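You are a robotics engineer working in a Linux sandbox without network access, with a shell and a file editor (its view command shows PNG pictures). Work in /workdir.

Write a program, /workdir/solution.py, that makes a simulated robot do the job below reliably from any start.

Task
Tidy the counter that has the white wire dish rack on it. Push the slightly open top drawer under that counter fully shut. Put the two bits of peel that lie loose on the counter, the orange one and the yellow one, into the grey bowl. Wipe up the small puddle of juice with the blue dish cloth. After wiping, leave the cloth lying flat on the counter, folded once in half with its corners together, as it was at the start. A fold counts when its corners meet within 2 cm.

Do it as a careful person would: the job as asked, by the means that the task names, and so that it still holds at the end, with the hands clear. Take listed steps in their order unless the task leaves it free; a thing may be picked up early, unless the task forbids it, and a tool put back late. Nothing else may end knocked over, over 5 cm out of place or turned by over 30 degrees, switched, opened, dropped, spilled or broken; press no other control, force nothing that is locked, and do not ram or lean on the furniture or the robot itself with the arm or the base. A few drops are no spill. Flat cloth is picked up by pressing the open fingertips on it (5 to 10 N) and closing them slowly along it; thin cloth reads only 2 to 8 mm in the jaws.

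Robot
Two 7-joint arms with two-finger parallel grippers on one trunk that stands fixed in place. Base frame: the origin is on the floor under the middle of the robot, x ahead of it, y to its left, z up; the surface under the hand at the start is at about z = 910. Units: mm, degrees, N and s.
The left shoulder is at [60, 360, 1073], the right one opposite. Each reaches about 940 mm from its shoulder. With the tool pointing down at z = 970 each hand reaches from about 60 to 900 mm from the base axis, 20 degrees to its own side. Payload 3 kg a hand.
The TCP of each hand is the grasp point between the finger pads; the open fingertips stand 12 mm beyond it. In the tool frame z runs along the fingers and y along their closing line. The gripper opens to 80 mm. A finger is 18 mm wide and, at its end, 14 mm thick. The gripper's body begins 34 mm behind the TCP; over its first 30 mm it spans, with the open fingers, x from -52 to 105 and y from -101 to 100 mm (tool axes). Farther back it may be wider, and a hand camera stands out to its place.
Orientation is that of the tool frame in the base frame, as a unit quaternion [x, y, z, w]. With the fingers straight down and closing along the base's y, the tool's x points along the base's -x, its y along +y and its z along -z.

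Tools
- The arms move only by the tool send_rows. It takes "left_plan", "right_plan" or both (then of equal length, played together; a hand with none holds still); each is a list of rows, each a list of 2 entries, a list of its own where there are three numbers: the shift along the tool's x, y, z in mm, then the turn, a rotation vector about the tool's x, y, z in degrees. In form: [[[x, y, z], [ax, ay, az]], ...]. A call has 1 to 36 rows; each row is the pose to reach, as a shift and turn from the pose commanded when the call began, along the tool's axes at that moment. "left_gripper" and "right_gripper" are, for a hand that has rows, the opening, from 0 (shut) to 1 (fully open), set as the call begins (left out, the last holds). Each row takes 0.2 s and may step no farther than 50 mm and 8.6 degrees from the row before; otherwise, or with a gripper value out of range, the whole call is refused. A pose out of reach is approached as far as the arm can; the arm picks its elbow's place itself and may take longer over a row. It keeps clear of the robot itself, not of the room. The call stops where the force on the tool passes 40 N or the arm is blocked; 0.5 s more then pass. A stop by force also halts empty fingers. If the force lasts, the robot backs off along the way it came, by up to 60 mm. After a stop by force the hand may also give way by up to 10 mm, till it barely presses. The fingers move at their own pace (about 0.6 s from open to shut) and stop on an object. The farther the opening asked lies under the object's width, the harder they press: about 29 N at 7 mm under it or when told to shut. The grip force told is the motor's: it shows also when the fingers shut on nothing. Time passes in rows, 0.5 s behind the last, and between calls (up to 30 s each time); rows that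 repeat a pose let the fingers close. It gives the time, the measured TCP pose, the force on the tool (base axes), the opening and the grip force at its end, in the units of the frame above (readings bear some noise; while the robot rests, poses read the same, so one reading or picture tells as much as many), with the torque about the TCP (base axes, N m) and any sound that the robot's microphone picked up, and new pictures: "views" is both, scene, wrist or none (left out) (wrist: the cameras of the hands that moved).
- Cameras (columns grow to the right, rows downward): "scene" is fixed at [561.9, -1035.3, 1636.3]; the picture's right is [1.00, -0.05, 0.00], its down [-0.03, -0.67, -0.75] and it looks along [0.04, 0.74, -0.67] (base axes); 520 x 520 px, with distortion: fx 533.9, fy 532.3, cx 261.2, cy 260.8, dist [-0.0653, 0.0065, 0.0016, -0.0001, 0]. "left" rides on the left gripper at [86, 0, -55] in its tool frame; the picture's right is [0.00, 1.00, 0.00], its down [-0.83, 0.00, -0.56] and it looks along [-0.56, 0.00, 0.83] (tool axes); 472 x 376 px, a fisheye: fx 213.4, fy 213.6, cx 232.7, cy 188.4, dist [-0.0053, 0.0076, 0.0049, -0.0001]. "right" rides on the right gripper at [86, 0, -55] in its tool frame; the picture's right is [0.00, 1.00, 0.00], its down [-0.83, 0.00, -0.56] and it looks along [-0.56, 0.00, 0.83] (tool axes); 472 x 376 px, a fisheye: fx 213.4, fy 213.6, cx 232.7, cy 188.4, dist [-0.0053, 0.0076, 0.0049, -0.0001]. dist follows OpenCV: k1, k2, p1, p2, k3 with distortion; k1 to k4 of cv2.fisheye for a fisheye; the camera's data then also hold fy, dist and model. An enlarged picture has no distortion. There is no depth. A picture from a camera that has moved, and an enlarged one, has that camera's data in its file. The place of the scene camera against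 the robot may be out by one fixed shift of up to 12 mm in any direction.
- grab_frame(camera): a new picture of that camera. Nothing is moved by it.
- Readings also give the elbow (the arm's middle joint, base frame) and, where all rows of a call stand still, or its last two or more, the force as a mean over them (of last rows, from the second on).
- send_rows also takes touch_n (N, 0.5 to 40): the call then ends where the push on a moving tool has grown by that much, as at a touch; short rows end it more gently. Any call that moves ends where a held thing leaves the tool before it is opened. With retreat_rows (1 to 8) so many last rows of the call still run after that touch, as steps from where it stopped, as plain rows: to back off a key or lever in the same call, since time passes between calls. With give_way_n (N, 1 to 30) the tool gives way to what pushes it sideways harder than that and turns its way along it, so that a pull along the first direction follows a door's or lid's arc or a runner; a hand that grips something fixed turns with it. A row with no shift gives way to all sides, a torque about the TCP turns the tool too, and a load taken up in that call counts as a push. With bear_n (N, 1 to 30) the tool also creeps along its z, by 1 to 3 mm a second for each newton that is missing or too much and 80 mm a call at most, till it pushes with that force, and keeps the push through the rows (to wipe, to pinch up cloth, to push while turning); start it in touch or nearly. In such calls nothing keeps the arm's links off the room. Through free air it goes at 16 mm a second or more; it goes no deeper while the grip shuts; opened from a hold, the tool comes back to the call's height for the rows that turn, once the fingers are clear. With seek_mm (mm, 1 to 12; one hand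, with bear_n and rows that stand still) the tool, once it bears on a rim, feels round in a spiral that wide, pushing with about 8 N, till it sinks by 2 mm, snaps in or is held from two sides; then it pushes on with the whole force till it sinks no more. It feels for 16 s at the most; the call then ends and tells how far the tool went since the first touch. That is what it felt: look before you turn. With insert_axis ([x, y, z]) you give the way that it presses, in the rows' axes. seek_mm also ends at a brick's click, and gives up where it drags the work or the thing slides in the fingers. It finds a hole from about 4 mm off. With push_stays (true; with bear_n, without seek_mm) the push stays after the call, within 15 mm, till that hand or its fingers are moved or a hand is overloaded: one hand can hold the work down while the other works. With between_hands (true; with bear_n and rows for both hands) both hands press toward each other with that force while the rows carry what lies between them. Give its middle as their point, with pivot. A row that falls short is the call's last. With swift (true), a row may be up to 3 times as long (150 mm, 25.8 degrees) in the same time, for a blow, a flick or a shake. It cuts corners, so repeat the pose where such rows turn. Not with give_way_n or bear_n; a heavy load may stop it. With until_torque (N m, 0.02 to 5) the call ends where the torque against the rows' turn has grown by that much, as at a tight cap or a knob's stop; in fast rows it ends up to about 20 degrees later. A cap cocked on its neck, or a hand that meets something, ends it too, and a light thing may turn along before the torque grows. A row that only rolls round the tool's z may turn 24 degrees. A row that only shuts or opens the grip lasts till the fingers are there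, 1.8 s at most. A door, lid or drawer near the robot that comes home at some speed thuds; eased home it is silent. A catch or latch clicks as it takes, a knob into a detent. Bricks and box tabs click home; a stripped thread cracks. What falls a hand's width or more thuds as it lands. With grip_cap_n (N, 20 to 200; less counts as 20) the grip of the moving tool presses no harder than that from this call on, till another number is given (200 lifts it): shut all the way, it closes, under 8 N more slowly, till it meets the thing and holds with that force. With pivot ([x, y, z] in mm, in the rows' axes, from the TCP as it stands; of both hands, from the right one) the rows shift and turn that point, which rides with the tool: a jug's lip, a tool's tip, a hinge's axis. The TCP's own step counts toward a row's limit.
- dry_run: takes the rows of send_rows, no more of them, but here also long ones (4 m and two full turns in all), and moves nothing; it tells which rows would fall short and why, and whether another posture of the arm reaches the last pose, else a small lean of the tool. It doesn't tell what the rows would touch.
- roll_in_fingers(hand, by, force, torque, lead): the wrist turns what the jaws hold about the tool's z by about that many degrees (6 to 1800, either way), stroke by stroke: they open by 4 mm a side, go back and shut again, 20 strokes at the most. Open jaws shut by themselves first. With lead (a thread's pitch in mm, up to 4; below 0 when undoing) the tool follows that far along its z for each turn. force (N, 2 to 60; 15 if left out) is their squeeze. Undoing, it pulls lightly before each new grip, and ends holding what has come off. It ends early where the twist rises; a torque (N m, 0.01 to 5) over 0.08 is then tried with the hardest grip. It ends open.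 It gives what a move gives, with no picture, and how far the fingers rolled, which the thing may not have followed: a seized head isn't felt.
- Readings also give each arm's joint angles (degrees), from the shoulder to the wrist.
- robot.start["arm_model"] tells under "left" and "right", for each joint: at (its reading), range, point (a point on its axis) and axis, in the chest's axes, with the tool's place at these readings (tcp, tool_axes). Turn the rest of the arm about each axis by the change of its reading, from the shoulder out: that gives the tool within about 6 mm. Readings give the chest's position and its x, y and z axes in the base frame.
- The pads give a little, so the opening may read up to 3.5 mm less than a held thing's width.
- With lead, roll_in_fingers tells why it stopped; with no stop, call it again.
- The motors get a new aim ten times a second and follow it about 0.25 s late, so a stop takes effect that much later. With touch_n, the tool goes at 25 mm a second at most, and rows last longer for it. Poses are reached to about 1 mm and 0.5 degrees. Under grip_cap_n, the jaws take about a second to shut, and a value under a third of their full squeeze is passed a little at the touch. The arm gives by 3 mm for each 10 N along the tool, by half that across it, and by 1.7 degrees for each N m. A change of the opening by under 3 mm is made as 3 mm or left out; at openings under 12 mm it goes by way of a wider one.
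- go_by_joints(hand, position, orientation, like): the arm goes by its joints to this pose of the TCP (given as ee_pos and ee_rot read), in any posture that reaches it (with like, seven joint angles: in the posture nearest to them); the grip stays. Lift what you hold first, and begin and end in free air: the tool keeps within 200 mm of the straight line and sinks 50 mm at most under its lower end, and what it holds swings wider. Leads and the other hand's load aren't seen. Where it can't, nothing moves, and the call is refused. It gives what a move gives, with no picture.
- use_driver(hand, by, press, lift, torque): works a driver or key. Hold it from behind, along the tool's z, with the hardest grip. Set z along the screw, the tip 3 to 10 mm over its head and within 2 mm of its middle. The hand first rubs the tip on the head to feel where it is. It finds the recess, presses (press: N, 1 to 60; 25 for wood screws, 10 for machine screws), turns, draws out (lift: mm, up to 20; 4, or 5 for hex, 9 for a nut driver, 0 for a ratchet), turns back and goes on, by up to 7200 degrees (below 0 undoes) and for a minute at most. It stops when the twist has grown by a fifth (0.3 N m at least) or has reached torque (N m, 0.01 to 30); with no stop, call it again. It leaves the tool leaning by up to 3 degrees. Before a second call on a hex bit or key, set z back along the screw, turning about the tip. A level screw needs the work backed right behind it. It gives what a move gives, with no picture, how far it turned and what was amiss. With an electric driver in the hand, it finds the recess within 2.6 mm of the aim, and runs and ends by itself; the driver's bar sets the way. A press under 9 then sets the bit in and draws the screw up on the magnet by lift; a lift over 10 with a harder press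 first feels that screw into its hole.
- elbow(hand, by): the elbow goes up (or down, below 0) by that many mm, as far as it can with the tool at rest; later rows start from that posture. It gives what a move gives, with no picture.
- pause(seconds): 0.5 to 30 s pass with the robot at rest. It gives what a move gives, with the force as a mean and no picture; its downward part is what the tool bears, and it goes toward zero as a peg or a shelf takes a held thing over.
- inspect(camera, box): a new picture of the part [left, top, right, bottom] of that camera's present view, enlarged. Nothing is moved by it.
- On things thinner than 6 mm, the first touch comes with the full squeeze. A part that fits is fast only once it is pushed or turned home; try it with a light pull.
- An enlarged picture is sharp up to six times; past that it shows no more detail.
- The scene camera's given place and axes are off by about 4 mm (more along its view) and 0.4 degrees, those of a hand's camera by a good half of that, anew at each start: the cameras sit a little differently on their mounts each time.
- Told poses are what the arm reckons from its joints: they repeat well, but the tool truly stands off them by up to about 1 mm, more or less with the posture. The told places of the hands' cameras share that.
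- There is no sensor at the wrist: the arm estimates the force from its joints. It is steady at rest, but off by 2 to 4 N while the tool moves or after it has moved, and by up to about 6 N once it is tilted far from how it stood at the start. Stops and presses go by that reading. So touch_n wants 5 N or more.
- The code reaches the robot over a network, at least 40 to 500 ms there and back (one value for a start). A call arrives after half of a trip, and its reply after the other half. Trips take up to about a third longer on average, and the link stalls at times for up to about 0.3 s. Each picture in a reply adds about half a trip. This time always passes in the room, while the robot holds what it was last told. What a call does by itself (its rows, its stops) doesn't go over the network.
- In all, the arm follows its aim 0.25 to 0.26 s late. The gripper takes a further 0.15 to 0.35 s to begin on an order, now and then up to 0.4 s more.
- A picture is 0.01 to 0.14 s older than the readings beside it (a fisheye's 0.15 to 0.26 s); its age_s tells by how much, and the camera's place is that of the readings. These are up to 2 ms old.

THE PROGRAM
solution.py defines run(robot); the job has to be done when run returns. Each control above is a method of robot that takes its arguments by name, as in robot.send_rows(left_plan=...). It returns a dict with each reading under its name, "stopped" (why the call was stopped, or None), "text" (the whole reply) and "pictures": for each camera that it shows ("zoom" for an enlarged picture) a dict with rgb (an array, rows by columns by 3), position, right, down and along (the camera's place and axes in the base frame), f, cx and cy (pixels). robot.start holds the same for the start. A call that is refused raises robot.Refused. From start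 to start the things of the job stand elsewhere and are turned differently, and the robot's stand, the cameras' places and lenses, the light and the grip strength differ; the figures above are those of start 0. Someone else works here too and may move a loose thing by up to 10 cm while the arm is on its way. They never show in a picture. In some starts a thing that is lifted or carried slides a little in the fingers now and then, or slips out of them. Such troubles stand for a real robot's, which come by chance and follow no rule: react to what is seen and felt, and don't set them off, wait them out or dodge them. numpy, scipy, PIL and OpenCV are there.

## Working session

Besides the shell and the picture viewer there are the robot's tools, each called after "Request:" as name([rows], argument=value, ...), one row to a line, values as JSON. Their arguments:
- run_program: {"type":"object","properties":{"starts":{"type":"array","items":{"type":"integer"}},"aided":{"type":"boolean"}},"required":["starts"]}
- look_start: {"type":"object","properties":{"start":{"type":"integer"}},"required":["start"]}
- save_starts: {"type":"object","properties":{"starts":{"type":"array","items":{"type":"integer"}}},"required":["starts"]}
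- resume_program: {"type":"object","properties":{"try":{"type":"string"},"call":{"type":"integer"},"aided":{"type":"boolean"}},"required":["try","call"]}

Start 0 reads:
t: 0.0
left_ee_pos: [654.7, 216.4, 1188.9]
left_ee_rot: [0.0, 1.0, 0.0, 0.0]
left_force: [0.0, 0.0, 0.0]
left_wrist_torque: [0.0, 0.0, 0.0]
left_grip_width: 80.0
left_grasp_force: 0.1
left_joint angles: [8.0, 9.2, 6.2, 89.5, -1.0, 81.4, 14.2]
left_elbow: [189.0, 333.0, 1372.0]
right_ee_pos: [563.6, -231.5, 1209.9]
right_ee_rot: [-0.001, 1.0, 0.0, -0.001]
right_force: [0.0, 0.0, 0.0]
right_wrist_torque: [0.0, 0.0, 0.0]
right_grip_width: 80.0
right_grasp_force: 0.1
right_joint angles: [8.3, -7.7, 5.6, 106.8, 0.8, 80.8, 13.7]
right_elbow: [98.0, -346.0, 1397.0]
chest position: [-0.0, 0.1, 1073.0]
chest axes: [[1.0, -0.0004, 0.0], [0.0004, 1.0, 0.0], [0.0, 0.0, 1.0]]
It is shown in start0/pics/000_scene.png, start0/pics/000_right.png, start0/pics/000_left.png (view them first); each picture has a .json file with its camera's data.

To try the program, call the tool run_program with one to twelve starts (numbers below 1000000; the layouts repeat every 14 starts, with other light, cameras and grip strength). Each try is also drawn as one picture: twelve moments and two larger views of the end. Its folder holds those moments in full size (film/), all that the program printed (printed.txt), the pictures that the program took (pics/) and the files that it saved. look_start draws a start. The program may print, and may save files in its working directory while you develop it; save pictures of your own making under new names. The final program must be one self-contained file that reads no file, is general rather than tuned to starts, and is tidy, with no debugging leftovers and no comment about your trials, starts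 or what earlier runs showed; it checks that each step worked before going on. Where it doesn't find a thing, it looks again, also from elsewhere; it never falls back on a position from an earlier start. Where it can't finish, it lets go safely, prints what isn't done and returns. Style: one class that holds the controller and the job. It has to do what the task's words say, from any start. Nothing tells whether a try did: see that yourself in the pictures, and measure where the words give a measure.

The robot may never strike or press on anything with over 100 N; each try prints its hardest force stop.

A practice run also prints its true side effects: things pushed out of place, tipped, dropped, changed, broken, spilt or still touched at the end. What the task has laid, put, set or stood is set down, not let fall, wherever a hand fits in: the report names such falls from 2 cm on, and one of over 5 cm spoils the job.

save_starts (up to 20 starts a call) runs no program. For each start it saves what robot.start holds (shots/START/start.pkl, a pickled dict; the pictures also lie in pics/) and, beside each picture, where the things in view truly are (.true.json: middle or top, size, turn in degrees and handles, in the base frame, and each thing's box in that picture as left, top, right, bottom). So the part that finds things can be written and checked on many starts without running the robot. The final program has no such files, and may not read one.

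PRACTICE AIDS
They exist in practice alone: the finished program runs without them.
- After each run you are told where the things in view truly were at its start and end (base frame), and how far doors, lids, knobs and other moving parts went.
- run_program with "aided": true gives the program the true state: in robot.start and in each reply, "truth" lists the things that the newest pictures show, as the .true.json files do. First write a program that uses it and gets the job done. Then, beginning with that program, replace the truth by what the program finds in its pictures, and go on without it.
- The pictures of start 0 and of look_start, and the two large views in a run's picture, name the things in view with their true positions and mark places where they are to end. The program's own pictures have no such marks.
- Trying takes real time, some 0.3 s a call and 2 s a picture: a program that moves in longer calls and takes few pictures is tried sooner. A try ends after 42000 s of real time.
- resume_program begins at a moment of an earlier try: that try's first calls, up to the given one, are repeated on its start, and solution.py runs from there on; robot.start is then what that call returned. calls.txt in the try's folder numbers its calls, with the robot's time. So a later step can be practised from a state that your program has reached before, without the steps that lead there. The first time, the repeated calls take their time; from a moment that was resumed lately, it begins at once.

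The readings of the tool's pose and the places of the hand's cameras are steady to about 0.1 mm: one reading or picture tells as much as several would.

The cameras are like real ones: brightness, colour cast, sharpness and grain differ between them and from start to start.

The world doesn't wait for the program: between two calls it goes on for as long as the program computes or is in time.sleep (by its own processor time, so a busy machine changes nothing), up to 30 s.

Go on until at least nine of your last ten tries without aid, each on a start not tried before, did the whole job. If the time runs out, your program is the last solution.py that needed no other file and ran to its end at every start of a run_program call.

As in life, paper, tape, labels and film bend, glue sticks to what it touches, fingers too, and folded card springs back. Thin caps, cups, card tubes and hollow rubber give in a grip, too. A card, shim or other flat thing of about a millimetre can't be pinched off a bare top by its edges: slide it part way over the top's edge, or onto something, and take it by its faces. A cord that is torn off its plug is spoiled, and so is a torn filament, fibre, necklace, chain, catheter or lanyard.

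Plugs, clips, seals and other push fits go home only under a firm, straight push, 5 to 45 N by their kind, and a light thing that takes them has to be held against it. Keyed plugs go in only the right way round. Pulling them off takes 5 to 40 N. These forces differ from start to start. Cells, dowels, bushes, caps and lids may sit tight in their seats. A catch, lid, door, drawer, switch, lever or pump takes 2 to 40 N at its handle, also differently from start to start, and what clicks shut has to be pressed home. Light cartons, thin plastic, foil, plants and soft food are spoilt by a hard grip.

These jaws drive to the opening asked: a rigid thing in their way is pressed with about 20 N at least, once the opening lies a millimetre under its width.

```bash
cd /workdir; ls -laR . | head -50; cat start0/pics/*.json; nproc; free -g; python3 -V; pip list 2>/dev/null | head -50
```

```text
.:
total 16
drwxr-xr-x  4 agent agent 4096 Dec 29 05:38 .
drwxr-xr-x 22 root  root  4096 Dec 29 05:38 ..
drwxr-xr-x  2 agent agent 4096 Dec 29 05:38 pics
drwxr-xr-x  3 agent agent 4096 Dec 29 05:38 start0

./pics:
total 8
drwxr-xr-x 2 agent agent 4096 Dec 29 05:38 .
drwxr-xr-x 4 agent agent 4096 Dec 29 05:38 ..

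./start0:
total 12
drwxr-xr-x 3 agent agent 4096 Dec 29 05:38 .
drwxr-xr-x 4 agent agent 4096 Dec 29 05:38 ..
drwxr-xr-x 2 agent agent 4096 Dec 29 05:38 pics

./start0/pics:
total 936
drwxr-xr-x 2 agent agent   4096 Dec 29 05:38 .
drwxr-xr-x 3 agent agent   4096 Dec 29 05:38 ..
-rw-r--r-- 1 agent agent    269 Jan  1  1970 000_left.json
-rw-r--r-- 1 agent agent 264590 Jan  1  1970 000_left.png
-rw-r--r-- 1 agent agent    271 Jan  1  1970 000_right.json
-rw-r--r-- 1 agent agent 251928 Jan  1  1970 000_right.png
-rw-r--r-- 1 agent agent    276 Jan  1  1970 000_scene.json
-rw-r--r-- 1 agent agent 415259 Jan  1  1970 000_scene.png
{"position": [569.3, 215.5, 1243.5], "right": [0.0004, 1.0, -0.0007], "down": [0.8272, 0.0001, 0.562], "along": [0.562, -0.0009, -0.8272], "f": 213.4, "cx": 232.7, "cy": 188.4, "fy": 213.6, "dist": [-0.0053, 0.0076, 0.0049, -0.0001], "model": "fisheye", "age_s": 0.215}{"position": [478.4, -231.0, 1265.4], "right": [-0.0011, 1.0, 0.0001], "down": [0.8276, 0.0008, 0.5613], "along": [0.5613, 0.0006, -0.8276], "f": 213.4, "cx": 232.7, "cy": 188.4, "fy": 213.6, "dist": [-0.0053, 0.0076, 0.0049, -0.0001], "model": "fisheye", "age_s": 0.206}{"position": [561.9, -1035.3, 1636.3], "right": [0.9988, -0.0483, 0.0], "down": [-0.0322, -0.6659, -0.7453], "along": [0.036, 0.7444, -0.6667], "f": 533.9, "cx": 261.2, "cy": 260.8, "fy": 532.3, "dist": [-0.0653, 0.0065, 0.0016, -0.0001, 0], "model": "radial", "age_s": 0.028}2
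               total        used        free      shared  buff/cache   available
Mem:               3           0           3           0           0           3
Swap:              0           0           0
Python 3.13.15
```

View /workdir/start0/pics/000_scene.png

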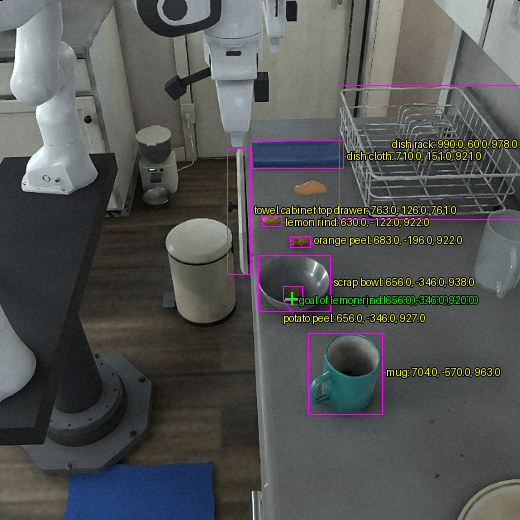

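View /workdir/start0/pics/000_left.png

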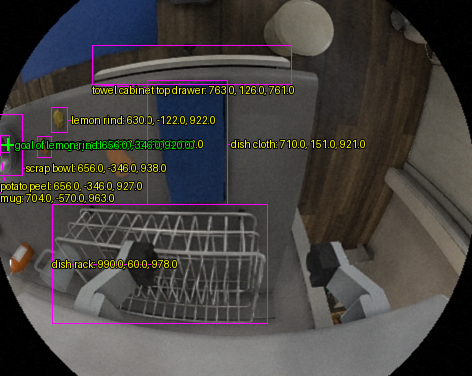

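View /workdir/start0/pics/000_right.png

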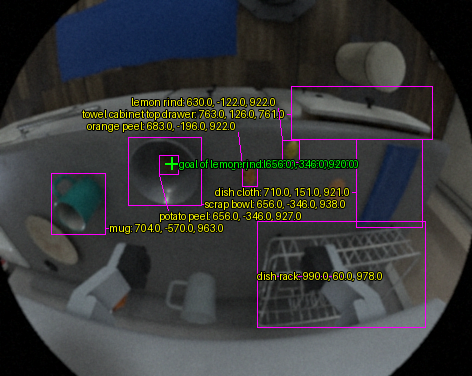

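Request:
save_starts(starts=[0,1,2,3,4,5,6,7,8,9,10,11,12,13])

```text
shots/0: start.pkl, pics/000_scene.true.json, pics/000_right.true.json, pics/000_left.true.json
shots/1: start.pkl, pics/000_scene.true.json, pics/000_right.true.json, pics/000_left.true.json
shots/2: start.pkl, pics/000_scene.true.json, pics/000_right.true.json, pics/000_left.true.json
shots/3: start.pkl, pics/000_scene.true.json, pics/000_right.true.json, pics/000_left.true.json
shots/4: start.pkl, pics/000_scene.true.json, pics/000_right.true.json, pics/000_left.true.json
shots/5: start.pkl, pics/000_scene.true.json, pics/000_right.true.json, pics/000_left.true.json
shots/6: start.pkl, pics/000_scene.true.json, pics/000_right.true.json, pics/000_left.true.json
shots/7: start.pkl, pics/000_scene.true.json, pics/000_right.true.json, pics/000_left.true.json
shots/8: start.pkl, pics/000_scene.true.json, pics/000_right.true.json, pics/000_left.true.json
shots/9: start.pkl, pics/000_scene.true.json, pics/000_right.true.json, pics/000_left.true.json
shots/10: start.pkl, pics/000_scene.true.json, pics/000_right.true.json, pics/000_left.true.json
shots/11: start.pkl, pics/000_scene.true.json, pics/000_right.true.json, pics/000_left.true.json
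shots/12: start.pkl, pics/000_scene.true.json, pics/000_right.true.json, pics/000_left.true.json
shots/13: start.pkl, pics/000_scene.true.json, pics/000_right.true.json, pics/000_left.true.json
```

```bash
cd /workdir; ls -R shots/0; cat shots/0/pics/000_scene.true.json; echo; python3 -c "
import pickle
s=pickle.load(open('shots/0/start.pkl','rb'))
for k,v in s.items():
    if k=='pictures':
        for c,p in v.items():
            print(c,{a:(b if a!='rgb' else b.shape) for a,b in p.items()})
    else: print(k,repr(v))
"; python3 -c "
import numpy, scipy, PIL, cv2; print(numpy.__version__, scipy.__version__, PIL.__version__, cv2.__version__)"; python3 -c "import matplotlib; print(matplotlib.__version__)"
```

```text
shots/0:
pics
start.pkl

shots/0/pics:
000_left.json
000_left.png
000_left.true.json
000_right.json
000_right.png
000_right.true.json
000_scene.json
000_scene.png
000_scene.true.json
{"time_s": 0.0, "things": [{"name": "towel cabinet top drawer", "centre": [763.0, 126.0, 761.0], "handles": [[537.0, 126.0, 778.0]], "moves": "slides", "axis": [-1.0, 0.0, 0.0], "now": 60.0, "shut_open": [0.0, 400.0], "box": [227, 148, 250, 274]}, {"name": "orange peel", "centre": [683.0, -196.0, 922.0], "size": [42.0, 28.0, 14.0], "yaw": -168.0, "tilt": 0, "foot_top_z": [915.0, 929.0], "box": [290, 236, 310, 247]}, {"name": "scrap bowl", "top": [656.0, -346.0, 920.0], "size": [56.0, 56.0], "yaw": 24.0}, {"name": "lemon rind", "centre": [630.0, -122.0, 922.0], "size": [42.0, 28.0, 14.0], "yaw": 179.0, "tilt": 0, "foot_top_z": [915.0, 929.0], "box": [262, 216, 281, 226]}, {"name": "dish cloth", "centre": [710.0, 151.0, 921.0], "corners": [[600.0, 96.0, 918.0], [821.0, 95.0, 918.0], [819.0, 204.0, 918.0], [599.0, 206.0, 918.0]], "top_z": 927.0, "own_corners": [[599.0, 206.0, 918.0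], [599.0, 202.0, 925.0], [819.0, 200.0, 924.0], [819.0, 204.0, 918.0]], "lies_open": 0.52, "box": [251, 140, 343, 168]}, {"name": "sink counter", "top": [895.0, -165.0, 915.0], "size": [970.0, 530.0], "yaw": -90.0}, {"name": "scrap bowl", "centre": [656.0, -346.0, 938.0], "size": [130.0, 124.0, 46.0], "yaw": 24.0, "tilt": 0, "foot_top_z": [915.0, 961.0], "box": [258, 255, 330, 311]}, {"name": "potato peel", "centre": [656.0, -346.0, 927.0], "size": [42.0, 28.0, 14.0], "yaw": 24.0, "tilt": 0, "foot_top_z": [920.0, 934.0], "box": [283, 286, 302, 300]}, {"name": "dish rack", "centre": [990.0, 60.0, 978.0], "size": [420.0, 320.0, 125.0], "yaw": -90.0, "tilt": 0, "foot_top_z": [915.0, 1040.0], "box": [339, 85, 524, 219]}, {"name": "mug", "centre": [704.0, -570.0, 963.0], "size": [119.0, 80.0, 95.0], "yaw": -150.0, "tilt": 0, "foot_top_z": [915.0, 1010.0], "handles": [[658.0, -596.0, 969.0]], "box": [308, 333, 382, 414]}]}
stopped None
text 't: 0.0\nleft_ee_pos: [654.7, 216.4, 1188.9]\nleft_ee_rot: [0.0, 1.0, 0.0, 0.0]\nleft_force: [0.0, 0.0, 0.0]\nleft_wrist_torque: [0.0, 0.0, 0.0]\nleft_grip_width: 80.0\nleft_grasp_force: 0.1\nleft_joint angles: [8.0, 9.2, 6.2, 89.5, -1.0, 81.4, 14.2]\nleft_elbow: [189.0, 333.0, 1372.0]\nright_ee_pos: [563.6, -231.5, 1209.9]\nright_ee_rot: [-0.001, 1.0, 0.0, -0.001]\nright_force: [0.0, 0.0, 0.0]\nright_wrist_torque: [0.0, 0.0, 0.0]\nright_grip_width: 80.0\nright_grasp_force: 0.1\nright_joint angles: [8.3, -7.7, 5.6, 106.8, 0.8, 80.8, 13.7]\nright_elbow: [98.0, -346.0, 1397.0]\nchest position: [-0.0, 0.1, 1073.0]\nchest axes: [[1.0, -0.0004, 0.0], [0.0004, 1.0, 0.0], [0.0, 0.0, 1.0]]'
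t 0.0
left_ee_pos [654.7, 216.4, 1188.9]
left_ee_rot [0.0, 1.0, 0.0, 0.0]
left_force [0.0, 0.0, 0.0]
left_wrist_torque [0.0, 0.0, 0.0]
left_grip_width 80.0
left_grasp_force 0.1
left_joint angles [8.0, 9.2, 6.2, 89.5, -1.0, 81.4, 14.2]
left_elbow [189.0, 333.0, 1372.0]
right_ee_pos [563.6, -231.5, 1209.9]
right_ee_rot [-0.001, 1.0, 0.0, -0.001]
right_force [0.0, 0.0, 0.0]
right_wrist_torque [0.0, 0.0, 0.0]
right_grip_width 80.0
right_grasp_force 0.1
right_joint angles [8.3, -7.7, 5.6, 106.8, 0.8, 80.8, 13.7]
right_elbow [98.0, -346.0, 1397.0]
chest position [-0.0, 0.1, 1073.0]
chest axes [[1.0, -0.0004, 0.0], [0.0004, 1.0, 0.0], [0.0, 0.0, 1.0]]
scene {'position': array([  561.9, -1035.3,  1636.3]), 'right': array([ 0.9988, -0.0483,  0.    ]), 'down': array([-0.0322, -0.6659, -0.7453]), 'along': array([ 0.036 ,  0.7444, -0.6667]), 'f': 533.9, 'cx': 261.2, 'cy': 260.8, 'fy': 532.3, 'dist': array([-0.0653,  0.0065,  0.0016, -0.0001,  0.    ]), 'model': 'radial', 'age_s': 0.028, 'rgb': (520, 520, 3)}
right {'position': array([ 478.4, -231. , 1265.4]), 'right': array([-1.1e-03,  1.0e+00,  1.0e-04]), 'down': array([8.276e-01, 8.000e-04, 5.613e-01]), 'along': array([ 5.613e-01,  6.000e-04, -8.276e-01]), 'f': 213.4, 'cx': 232.7, 'cy': 188.4, 'fy': 213.6, 'dist': array([-0.0053,  0.0076,  0.0049, -0.0001]), 'model': 'fisheye', 'age_s': 0.206, 'rgb': (376, 472, 3)}
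left {'position': array([ 569.3,  215.5, 1243.5]), 'right': array([ 4.e-04,  1.e+00, -7.e-04]), 'down': array([8.272e-01, 1.000e-04, 5.620e-01]), 'along': array([ 0.562 , -0.0009, -0.8272]), 'f': 213.4, 'cx': 232.7, 'cy': 188.4, 'fy': 213.6, 'dist': array([-0.0053,  0.0076,  0.0049, -0.0001]), 'model': 'fisheye', 'age_s': 0.215, 'rgb': (376, 472, 3)}
arm_model {'left': {'at': [7.97, 9.15, 6.16, 89.52, -0.97, 81.39, 14.2], 'range': [[-164.0, 164.0], [-99.0, 99.0], [-164.0, 164.0], [6.0, 174.0], [-164.0, 164.0], [-33.0, 179.0], [-209.0, 119.0]], 'point': [[60.0, 360.0, 0.0], [60.0, 360.0, 0.0], [109.8, 353.0, 312.0], [188.8, 333.0, 298.9], [569.2, 238.3, 322.9], [569.2, 238.3, 322.9], [654.4, 216.7, 215.9]], 'axis': [[0.0, 0.0, -1.0], [0.1387, 0.9903, 0.0], [-0.1575, 0.0221, -0.9873], [0.2427, 0.9699, -0.0171], [-0.9585, 0.2425, 0.1499], [0.2452, 0.9695, -0.0003], [0.0003, 0.0002, 1.0]], 'slides': [False, False, False, False, False, False, False], 'tcp': [654.4, 216.6, 115.9], 'tool_axes': [[-1.0, -0.0001, 0.0003], [-0.0001, 1.0, -0.0002], [-0.0003, -0.0002, -1.0]]}, 'right': {'at': [8.34, -7.65, 5.56, 106.84, 0.78, 80.83, 13.65], 'range': [[-164.0, 164.0], [-99.0, 99.0], [-164.0, 164.0], [6.0, 174.0], [-164.0, 164.0], [-33.0, 179.0], [-209.0, 119.0]], 'point': [[60.0, -360.0, 0.0], [60.0, -360.0, 0.0], [18.4, -366.1, 313.2], [97.7, -346.4, 324.1], [478.5, -252.2, 344.0], [478.5, -252.2, 344.0], [563.9, -231.3, 236.9]], 'axis': [[0.0, 0.0, 1.0], [-0.145, 0.9894, 0.0], [-0.1317, -0.0193, 0.9911], [-0.2394, 0.9708, -0.0129], [0.9589, 0.2343, -0.1602], [-0.2373, 0.9714, 0.0006], [-0.0009, 0.0004, -1.0]], 'slides': [False, False, False, False, False, False, False], 'tcp': [563.8, -231.3, 136.9], 'tool_axes': [[-1.0, -0.0013, 0.0009], [-0.0013, 1.0, 0.0004], [-0.0009, 0.0004, -1.0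]]}}
2.3.5 1.16.1 12.3.0 4.12.0Traceback (most recent call last):
  File "<string>", line 1, in <module>
    import matplotlib; print(matplotlib.__version__)
    ^^^^^^^^^^^^^^^^^
ModuleNotFoundError: No module named 'matplotlib'
```

```bash
cd /workdir; mkdir -p dev view; cat > dev/summ.py <<'E'
import pickle,json,sys,numpy as np,cv2
ids=[int(a) for a in sys.argv[1:]]
for i in ids:
    s=pickle.load(open(f'shots/{i}/start.pkl','rb'))
    th={}
    for c in ['scene','left','right']:
        for t in json.load(open(f'shots/{i}/pics/000_{c}.true.json'))['things']:
            th[(t['name'],'top' in t)]=t
    print('==',i,s['left_ee_pos'],s['right_ee_pos'],s['pictures']['scene']['position'],s['chest position'])
    for (n,_),t in th.items():
        t=dict(t); t.pop('box',None); t.pop('name')
        for k in ['tilt','moves','shut_open']: t.pop(k,None)
        if n in('potato peel',) or (n=='scrap bowl' and 'top' in t): continue
        print('  ',n,json.dumps(t).replace('.0','').replace('"',''))
E
python3 dev/summ.py 0 1 2 3 4 5 6 7 8 9 10 11 12 13
python3 - <<'E'
import pickle,numpy as np,cv2
ims=[pickle.load(open(f'/workdir/shots/{i}/start.pkl','rb'))['pictures']['scene']['rgb'] for i in range(14)]
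for k,(a,b) in enumerate([(0,6),(6,12)]):
    g=ims[a:b]
    cv2.imwrite(f'/workdir/view/scenes{k}.png',np.vstack([np.hstack(g[:3]),np.hstack(g[3:])])[...,::-1])
E
```

```text
== 0 [654.7, 216.4, 1188.9] [563.6, -231.5, 1209.9] [  561.9 -1035.3  1636.3] [-0.0, 0.1, 1073.0]
   towel cabinet top drawer {centre: [763, 126, 761], handles: [[537, 126, 778]], axis: [-1, 0, 0], now: 60}
   orange peel {centre: [683, -196, 922], size: [42, 28, 14], yaw: -168, foot_top_z: [915, 929]}
   lemon rind {centre: [630, -122, 922], size: [42, 28, 14], yaw: 179, foot_top_z: [915, 929]}
   dish cloth {centre: [710, 151, 921], corners: [[600, 96, 918], [821, 95, 918], [819, 204, 918], [599, 206, 918]], top_z: 927, own_corners: [[599, 206, 918], [599, 202, 925], [819, 200, 924], [819, 204, 918]], lies_open: 0.52}
   sink counter {top: [895, -165, 915], size: [970, 530], yaw: -90}
   scrap bowl {centre: [656, -346, 938], size: [130, 124, 46], yaw: 24, foot_top_z: [915, 961]}
   dish rack {centre: [990, 60, 978], size: [420, 320, 125], yaw: -90, foot_top_z: [915, 1040]}
   mug {centre: [704, -570, 963], size: [119, 80, 95], yaw: -150, foot_top_z: [915, 1010], handles: [[658, -596, 969]]}
== 1 [665.6, 182.3, 1185.4] [578.0, -349.1, 1273.8] [  360.4 -1661.3  2106.7] [-0.0, 0.1, 1073.1]
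   towel cabinet top drawer {centre: [763, 76, 761], handles: [[537, 76, 778]], axis: [-1, 0, 0], now: 60}
   orange peel {centre: [641, -207, 922], size: [42, 28, 14], yaw: -136, foot_top_z: [915, 929]}
   lemon rind {centre: [633, -303, 922], size: [42, 28, 14], yaw: -140, foot_top_z: [915, 929]}
   dish cloth {centre: [710, 101, 921], corners: [[600, 47, 918], [821, 45, 918], [819, 154, 918], [599, 156, 918]], top_z: 927, own_corners: [[599, 156, 918], [599, 152, 925], [819, 150, 924], [819, 154, 918]], lies_open: 0.52}
   sink counter {top: [895, -215, 915], size: [970, 530], yaw: -90}
   scrap bowl {centre: [761, -374, 938], size: [130, 124, 46], yaw: 85, foot_top_z: [915, 961]}
   dish rack {centre: [990, 10, 978], size: [420, 320, 125], yaw: -90, foot_top_z: [915, 1040]}
   mug {centre: [704, -619, 963], size: [119, 80, 95], yaw: -150, foot_top_z: [915, 1010], handles: [[659, -646, 969]]}
== 2 [616.8, 188.5, 1198.1] [595.8, -359.9, 1222.4] [  758.1 -1303.4  1994.9] [-0.0, -0.2, 1073.1]
   towel cabinet top drawer {centre: [763, 26, 761], handles: [[537, 26, 778]], axis: [-1, 0, 0], now: 60}
   orange peel {centre: [721, -196, 922], size: [42, 28, 14], yaw: 74, foot_top_z: [915, 929]}
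   lemon rind {centre: [635, -41, 922], size: [42, 28, 14], yaw: 145, foot_top_z: [915, 929]}
   dish cloth {centre: [710, 51, 921], corners: [[600, -3, 918], [821, -5, 918], [819, 104, 918], [599, 106, 918]], top_z: 927, own_corners: [[599, 106, 918], [599, 102, 925], [819, 100, 924], [819, 104, 918]], lies_open: 0.52}
   sink counter {top: [895, -265, 915], size: [970, 530], yaw: -90}
   scrap bowl {centre: [694, -440, 938], size: [130, 124, 46], yaw: -90, foot_top_z: [915, 961]}
   mug {centre: [704, -669, 963], size: [119, 80, 95], yaw: -150, foot_top_z: [915, 1010], handles: [[659, -696, 969]]}
== 3 [554.7, 135.5, 1186.6] [534.3, -259.4, 1237.9] [  844.3 -1238.2  2059.3] [0.0, -0.0, 1073.0]
   towel cabinet top drawer {centre: [763, 26, 761], handles: [[537, 26, 778]], axis: [-1, 0, 0], now: 60}
   orange peel {centre: [765, -215, 922], size: [42, 28, 14], yaw: -97, foot_top_z: [915, 929]}
   lemon rind {centre: [666, -194, 922], size: [42, 28, 14], yaw: 52, foot_top_z: [915, 929]}
   dish cloth {centre: [710, 51, 921], corners: [[600, -4, 918], [821, -5, 918], [819, 104, 918], [599, 106, 918]], top_z: 927, own_corners: [[599, 106, 918], [599, 102, 925], [819, 100, 924], [819, 104, 918]], lies_open: 0.52}
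   sink counter {top: [895, -265, 915], size: [970, 530], yaw: -90}
   scrap bowl {centre: [678, -458, 938], size: [130, 124, 46], yaw: -14, foot_top_z: [915, 961]}
== 4 [535.8, 224.5, 1196.3] [577.3, -262.7, 1201.0] [  422.4 -1120.   1528.3] [0.0, 0.1, 1072.9]
   towel cabinet top drawer {centre: [763, 76, 761], handles: [[537, 76, 778]], axis: [-1, 0, 0], now: 60}
   orange peel {centre: [732, -257, 922], size: [42, 28, 14], yaw: -112, foot_top_z: [915, 929]}
   lemon rind {centre: [722, -197, 922], size: [42, 28, 14], yaw: -20, foot_top_z: [915, 929]}
   dish cloth {centre: [710, 101, 921], corners: [[600, 46, 918], [821, 45, 918], [819, 154, 918], [599, 156, 918]], top_z: 927, own_corners: [[599, 156, 918], [599, 152, 925], [819, 150, 924], [819, 154, 918]], lies_open: 0.52}
   sink counter {top: [895, -215, 915], size: [970, 530], yaw: -90}
   scrap bowl {centre: [868, -322, 938], size: [130, 124, 46], yaw: -7, foot_top_z: [915, 961]}
   mug {centre: [704, -620, 963], size: [119, 80, 95], yaw: -150, foot_top_z: [915, 1010], handles: [[658, -646, 969]]}
== 5 [526.3, 239.2, 1184.3] [565.1, -273.3, 1228.6] [  319.6 -1728.4  1968.3] [0.1, 0.0, 1073.1]
   towel cabinet top drawer {centre: [763, 76, 761], handles: [[537, 76, 778]], axis: [-1, 0, 0], now: 60}
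   orange peel {centre: [622, -67, 922], size: [42, 28, 14], yaw: 173, foot_top_z: [915, 929]}
   lemon rind {centre: [686, -168, 922], size: [42, 28, 14], yaw: 71, foot_top_z: [915, 929]}
   dish cloth {centre: [710, 101, 921], corners: [[600, 47, 918], [821, 45, 918], [819, 154, 918], [599, 156, 918]], top_z: 927, own_corners: [[599, 156, 918], [599, 152, 925], [819, 150, 924], [819, 154, 918]], lies_open: 0.52}
   sink counter {top: [895, -215, 915], size: [970, 530], yaw: -90}
   scrap bowl {centre: [739, -323, 938], size: [130, 124, 46], yaw: 12, foot_top_z: [915, 961]}
== 6 [484.4, -24.1, 1281.7] [394.0, -420.5, 1279.1] [-360.7 -812.7 1796. ] [0.1, 0.1, 1073.0]
   towel cabinet top drawer {centre: [629, -450, 761], handles: [[469, -291, 778]], axis: [-0.71, 0.71, 0], now: 60}
   orange peel {centre: [419, -494, 922], size: [42, 28, 14], yaw: -93, foot_top_z: [915, 929]}
   lemon rind {centre: [276, -725, 922], size: [42, 28, 14], yaw: 79, foot_top_z: [915, 929]}
   dish cloth {centre: [609, -395, 921], corners: [[492, -356, 918], [648, -513, 918], [724, -435, 918], [569, -278, 918]], top_z: 927, own_corners: [[569, -278, 918], [567, -281, 925], [721, -438, 924], [724, -435, 918]], lies_open: 0.52}
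   sink counter {top: [516, -750, 915], size: [970, 530], yaw: -135}
== 7 [577.2, 195.1, 1242.7] [487.4, -268.4, 1178.3] [ 873.   561.6 1710.8] [-0.1, -0.0, 1072.9]
   towel cabinet top drawer {centre: [813, 26, 761], handles: [[587, 26, 778]], axis: [-1, 0, 0], now: 60}
   orange peel {centre: [773, -384, 922], size: [42, 28, 14], yaw: 153, foot_top_z: [915, 929]}
   lemon rind {centre: [794, -216, 922], size: [42, 28, 14], yaw: -111, foot_top_z: [915, 929]}
   dish cloth {centre: [760, 51, 921], corners: [[650, -4, 918], [871, -5, 918], [869, 104, 918], [649, 106, 918]], top_z: 927, own_corners: [[649, 106, 918], [649, 102, 925], [869, 100, 924], [869, 104, 918]], lies_open: 0.52}
   sink counter {top: [945, -265, 915], size: [970, 530], yaw: -90}
   scrap bowl {centre: [701, -510, 938], size: [130, 124, 46], yaw: 23, foot_top_z: [915, 961]}
== 8 [590.1, 176.2, 1232.9] [578.2, -267.9, 1265.1] [  239.6 -1003.1  1601.8] [0.0, 0.0, 1073.0]
   towel cabinet top drawer {centre: [763, 76, 761], handles: [[537, 76, 778]], axis: [-1, 0, 0], now: 60}
   orange peel {centre: [642, -2, 922], size: [42, 28, 14], yaw: 154, foot_top_z: [915, 929]}
   lemon rind {centre: [871, -318, 922], size: [42, 28, 14], yaw: -58, foot_top_z: [915, 929]}
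   dish cloth {centre: [710, 101, 921], corners: [[600, 47, 918], [821, 45, 918], [819, 154, 918], [599, 156, 918]], top_z: 927, own_corners: [[599, 156, 918], [599, 152, 925], [819, 150, 924], [819, 154, 918]], lies_open: 0.52}
   sink counter {top: [895, -215, 915], size: [970, 530], yaw: -90}
   scrap bowl {centre: [675, -344, 938], size: [130, 124, 46], yaw: -111, foot_top_z: [915, 961]}
== 9 [525.6, 182.3, 1241.8] [541.0, -330.7, 1179.2] [ 843.9  979.2 1805.1] [-0.2, 0.1, 1073.1]
   towel cabinet top drawer {centre: [763, 76, 761], handles: [[537, 76, 778]], axis: [-1, 0, 0], now: 60}
   orange peel {centre: [674, -345, 922], size: [42, 28, 14], yaw: 102, foot_top_z: [915, 929]}
   lemon rind {centre: [646, -56, 922], size: [42, 28, 14], yaw: -79, foot_top_z: [915, 929]}
   dish cloth {centre: [710, 101, 921], corners: [[600, 47, 918], [821, 45, 918], [819, 154, 918], [599, 156, 918]], top_z: 927, own_corners: [[599, 156, 918], [599, 152, 925], [819, 150, 924], [819, 154, 918]], lies_open: 0.52}
   sink counter {top: [895, -215, 915], size: [970, 530], yaw: -90}
   scrap bowl {centre: [808, -472, 938], size: [130, 124, 46], yaw: 91, foot_top_z: [915, 961]}
   mug {centre: [704, -619, 963], size: [119, 80, 95], yaw: -150, foot_top_z: [915, 1010], handles: [[659, -646, 969]]}
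== 10 [456.8, 163.3, 1261.7] [534.2, -318.6, 1259.4] [  390.9 -1082.4  1591.9] [0.0, -0.1, 1073.0]
   towel cabinet top drawer {centre: [763, 76, 761], handles: [[537, 76, 778]], axis: [-1, 0, 0], now: 60}
   orange peel {centre: [637, -226, 922], size: [42, 28, 14], yaw: 119, foot_top_z: [915, 929]}
   lemon rind {centre: [767, -289, 922], size: [42, 28, 14], yaw: 113, foot_top_z: [915, 929]}
   dish cloth {centre: [710, 101, 921], corners: [[600, 47, 918], [821, 45, 918], [819, 154, 918], [599, 156, 918]], top_z: 927, own_corners: [[599, 156, 918], [599, 152, 925], [819, 150, 924], [819, 154, 918]], lies_open: 0.52}
   sink counter {top: [895, -215, 915], size: [970, 530], yaw: -90}
   scrap bowl {centre: [820, -410, 938], size: [130, 124, 46], yaw: -108, foot_top_z: [915, 961]}
== 11 [599.0, 276.8, 1181.7] [635.1, -267.3, 1241.6] [ 823.2  728.  1692.5] [0.1, 0.0, 1073.0]
   towel cabinet top drawer {centre: [763, 176, 761], handles: [[537, 176, 778]], axis: [-1, 0, 0], now: 60}
   orange peel {centre: [827, -140, 922], size: [42, 28, 14], yaw: -67, foot_top_z: [915, 929]}
   lemon rind {centre: [641, 64, 922], size: [42, 28, 14], yaw: -168, foot_top_z: [915, 929]}
   dish cloth {centre: [710, 201, 921], corners: [[600, 146, 918], [821, 145, 918], [819, 254, 918], [599, 256, 918]], top_z: 927, own_corners: [[599, 256, 918], [599, 252, 925], [819, 250, 924], [819, 254, 918]], lies_open: 0.52}
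   sink counter {top: [895, -115, 915], size: [970, 530], yaw: -90}
   scrap bowl {centre: [731, -341, 938], size: [130, 124, 46], yaw: -87, foot_top_z: [915, 961]}
   mug {centre: [704, -520, 963], size: [119, 80, 95], yaw: -150, foot_top_z: [915, 1010], handles: [[658, -546, 969]]}
== 12 [545.8, 195.2, 1235.4] [582.9, -338.0, 1271.4] [  440.1 -1097.1  1603.4] [0.2, -0.1, 1073.0]
   towel cabinet top drawer {centre: [763, 76, 761], handles: [[537, 76, 778]], axis: [-1, 0, 0], now: 60}
   orange peel {centre: [769, -195, 922], size: [42, 28, 14], yaw: -61, foot_top_z: [915, 929]}
   lemon rind {centre: [629, -4, 922], size: [42, 28, 14], yaw: 156, foot_top_z: [915, 929]}
   dish cloth {centre: [710, 101, 921], corners: [[600, 47, 918], [821, 45, 918], [819, 154, 918], [599, 156, 918]], top_z: 927, own_corners: [[599, 156, 918], [599, 152, 925], [819, 150, 924], [819, 154, 918]], lies_open: 0.52}
   sink counter {top: [895, -215, 915], size: [970, 530], yaw: -90}
   scrap bowl {centre: [694, -422, 938], size: [130, 124, 46], yaw: -125, foot_top_z: [915, 961]}
   mug {centre: [704, -619, 963], size: [119, 80, 95], yaw: -150, foot_top_z: [915, 1010], handles: [[659, -646, 969]]}
== 13 [616.0, 209.7, 1186.0] [558.8, -392.4, 1189.5] [ 859.3  517.9 1743.5] [-0.1, 0.1, 1072.9]
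   towel cabinet top drawer {centre: [763, 26, 761], handles: [[537, 26, 778]], axis: [-1, 0, 0], now: 60}
   orange peel {centre: [761, -252, 922], size: [42, 28, 14], yaw: 37, foot_top_z: [915, 929]}
   lemon rind {centre: [642, -267, 922], size: [42, 28, 14], yaw: 128, foot_top_z: [915, 929]}
   dish cloth {centre: [710, 51, 921], corners: [[600, -3, 918], [821, -5, 918], [819, 104, 918], [599, 106, 918]], top_z: 927, own_corners: [[599, 106, 918], [599, 102, 925], [819, 100, 924], [819, 104, 918]], lies_open: 0.52}
   sink counter {top: [895, -265, 915], size: [970, 530], yaw: -90}
   scrap bowl {centre: [650, -456, 938], size: [130, 124, 46], yaw: 16, foot_top_z: [915, 961]}
   mug {centre: [704, -669, 963], size: [119, 80, 95], yaw: -150, foot_top_z: [915, 1010], handles: [[659, -696, 969]]}
```

View /workdir/view/scenes0.png

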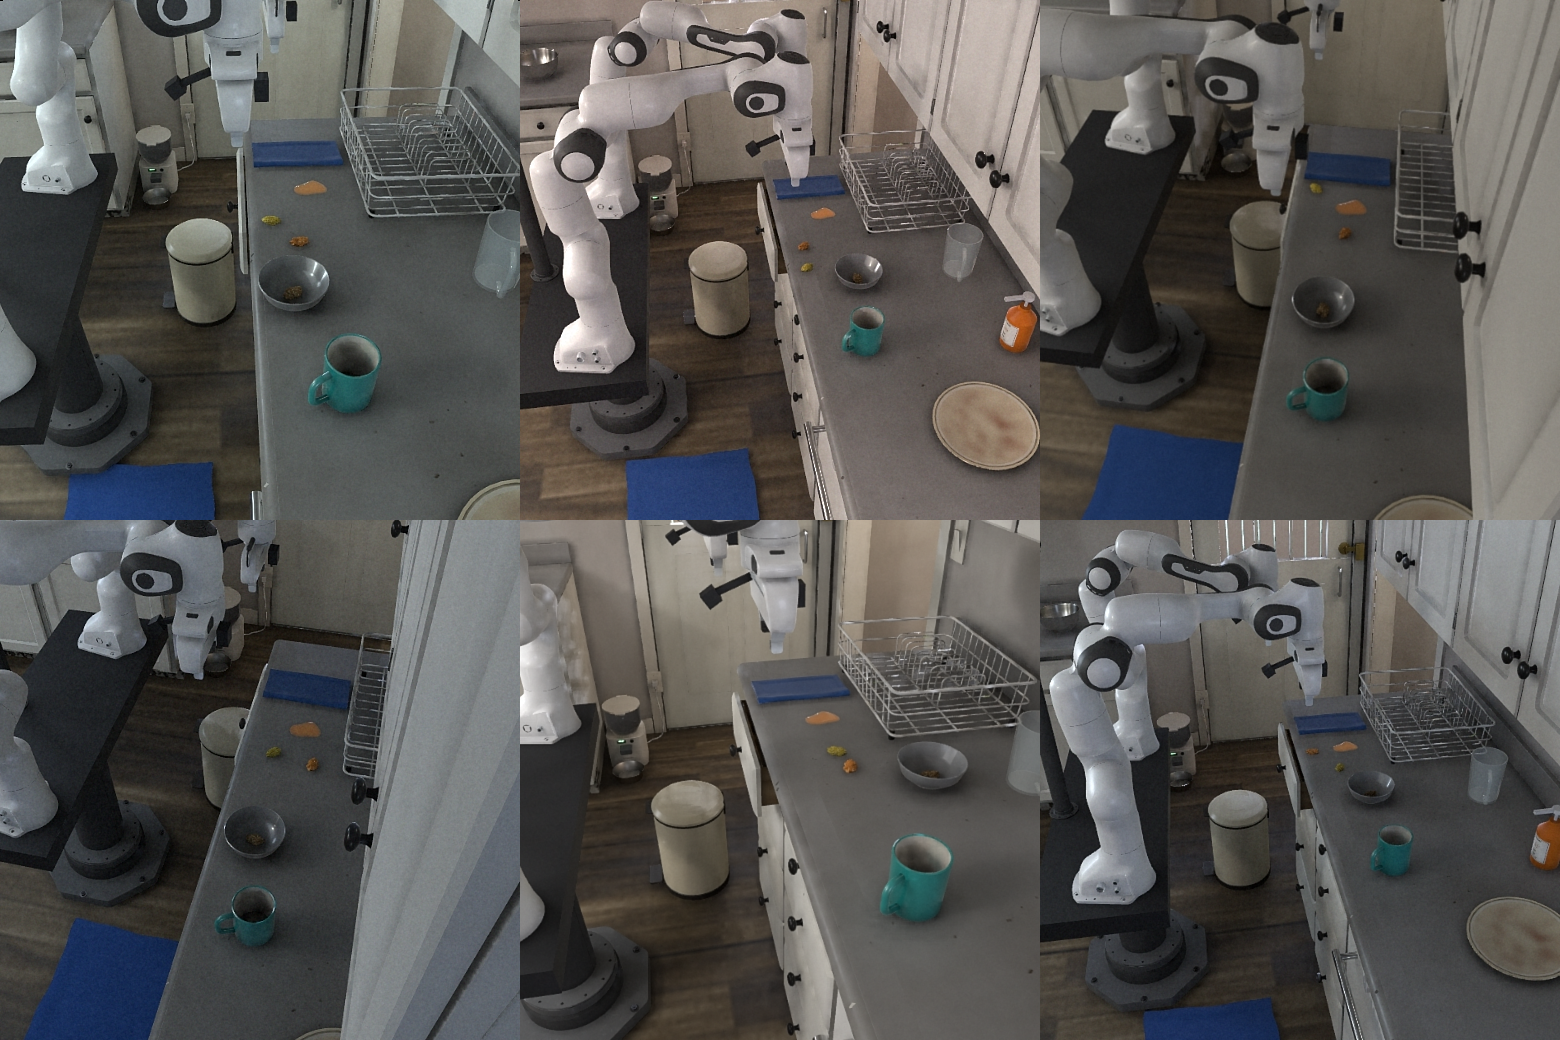

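View /workdir/view/scenes1.png

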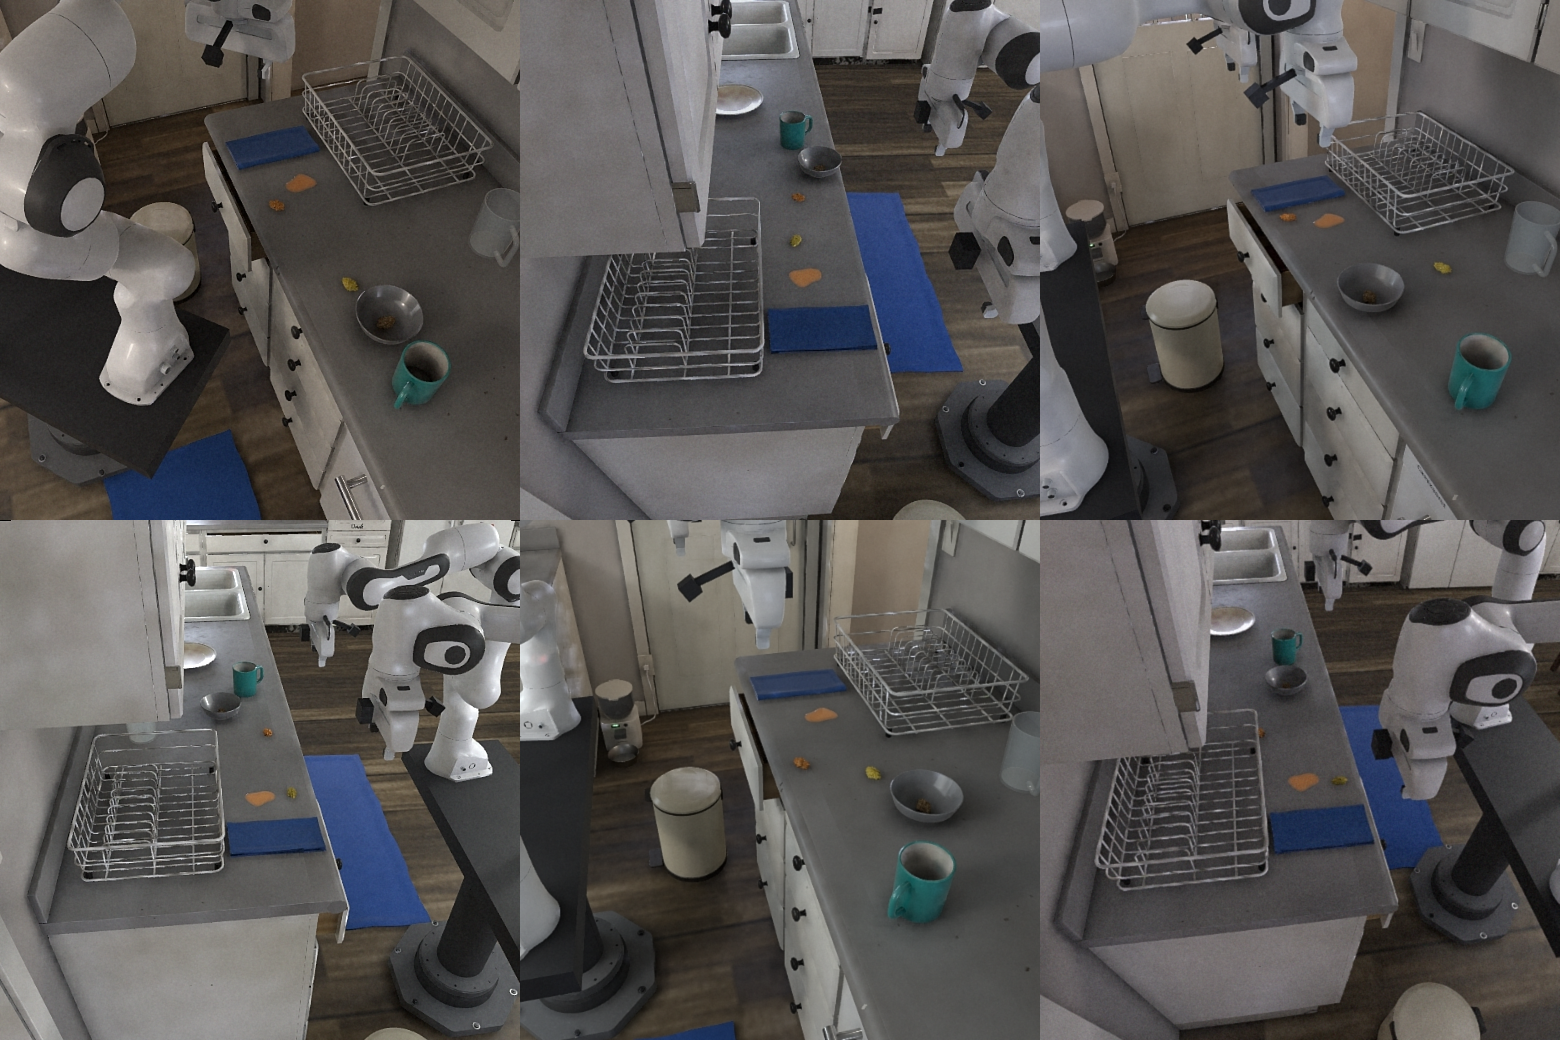

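```bash
cd /workdir; python3 - <<'E'
import pickle,numpy as np,cv2
S=[pickle.load(open(f'/workdir/shots/{i}/start.pkl','rb')) for i in range(14)]
for k,ids in enumerate([(0,1,2,3,4,5),(6,7,8,9,11,13)]):
    rows=[np.hstack([S[i]['pictures'][c]['rgb'] for i in ids[j:j+2] for c in ('right','left')]) for j in (0,2,4)]
    cv2.imwrite(f'/workdir/view/wr{k}.png',np.vstack(rows)[...,::-1])
for s in S: print(s['left_ee_rot'],s['right_ee_rot'],s['left_joint angles'],s['right_joint angles'])
E
```

```text
[0.0, 1.0, 0.0, 0.0] [-0.001, 1.0, 0.0, -0.001] [8.0, 9.2, 6.2, 89.5, -1.0, 81.4, 14.2] [8.3, -7.7, 5.6, 106.8, 0.8, 80.8, 13.7]
[0.0, 1.0, 0.0, 0.0] [-0.001, 1.0, -0.002, -0.001] [12.3, 13.1, 4.7, 84.7, -1.1, 82.3, 17.0] [2.8, -6.4, -1.5, 96.1, -0.3, 90.4, 1.2]
[0.0, 1.0, 0.0, 0.0] [0.0, 1.0, 0.0, 0.0] [11.7, 3.7, 5.6, 95.3, -0.4, 81.1, 17.3] [0.2, -4.6, -0.2, 101.7, 0.0, 83.0, 0.0]
[0.001, 1.0, 0.0, 0.0] [0.001, 1.0, 0.0, 0.0] [18.9, -3.6, 5.4, 105.7, 0.3, 77.9, 24.1] [6.4, -13.5, 4.9, 108.9, 1.1, 84.5, 11.1]
[0.0, 1.0, 0.0, 0.0] [0.0, 1.0, 0.0, 0.0] [8.2, -12.3, 6.9, 113.8, 1.5, 78.5, 14.6] [4.5, -6.6, 5.8, 107.0, 0.7, 79.6, 10.2]
[0.0, 1.0, 0.0, 0.0] [0.001, 1.0, 0.0, -0.001] [7.8, -14.6, 6.0, 117.8, 1.6, 76.7, 13.3] [5.4, -8.7, 4.0, 105.2, 0.6, 83.6, 9.3]
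[0.0, 1.0, 0.0, -0.001] [0.0, 1.0, 0.0, 0.0] [37.1, 4.5, 5.3, 81.8, -0.4, 93.8, 42.5] [-2.7, -37.3, -4.9, 122.7, -3.0, 94.5, -6.8]
[0.001, 1.0, 0.0, 0.0] [0.0, 1.0, 0.0, 0.0] [12.4, -2.9, 5.1, 96.7, 0.2, 86.2, 17.4] [6.1, -22.4, 5.1, 126.1, 2.0, 76.2, 10.3]
[0.0, 1.0, 0.0, 0.0] [0.0, 1.0, 0.0, 0.0] [14.2, 0.2, 4.9, 94.4, 0.0, 85.4, 19.1] [5.8, -5.3, 4.0, 96.1, 0.4, 89.2, 9.8]
[0.0, 1.0, 0.0, 0.0] [0.0, 1.0, 0.0, 0.0] [13.4, -11.1, 6.7, 105.8, 1.3, 85.1, 19.8] [-0.9, -14.5, 3.9, 118.5, 1.0, 76.0, 2.6]
[0.001, 1.0, 0.0, 0.0] [0.001, 1.0, -0.001, -0.001] [15.4, -20.4, 8.8, 111.9, 3.1, 88.3, 23.5] [0.1, -14.5, 4.2, 106.8, 1.0, 87.7, 4.2]
[0.001, 1.0, 0.0, 0.0] [0.001, 1.0, 0.0, 0.001] [4.2, -3.3, 4.4, 106.1, 0.3, 77.2, 8.5] [5.2, 4.6, 4.2, 87.8, -0.3, 87.6, 9.5]
[0.0, 1.0, 0.0, 0.0] [0.0, 1.0, 0.0, 0.001] [11.3, -8.6, 6.9, 104.1, 1.0, 84.4, 17.9] [4.2, -5.6, -1.7, 95.5, -0.1, 90.0, 2.5]
[0.0, 1.0, 0.0, 0.0] [0.0, 1.0, 0.0, 0.0] [11.0, 2.3, 4.2, 98.7, -0.2, 79.0, 15.3] [-3.2, -11.2, -0.5, 113.7, -0.1, 77.5, -3.6]
```

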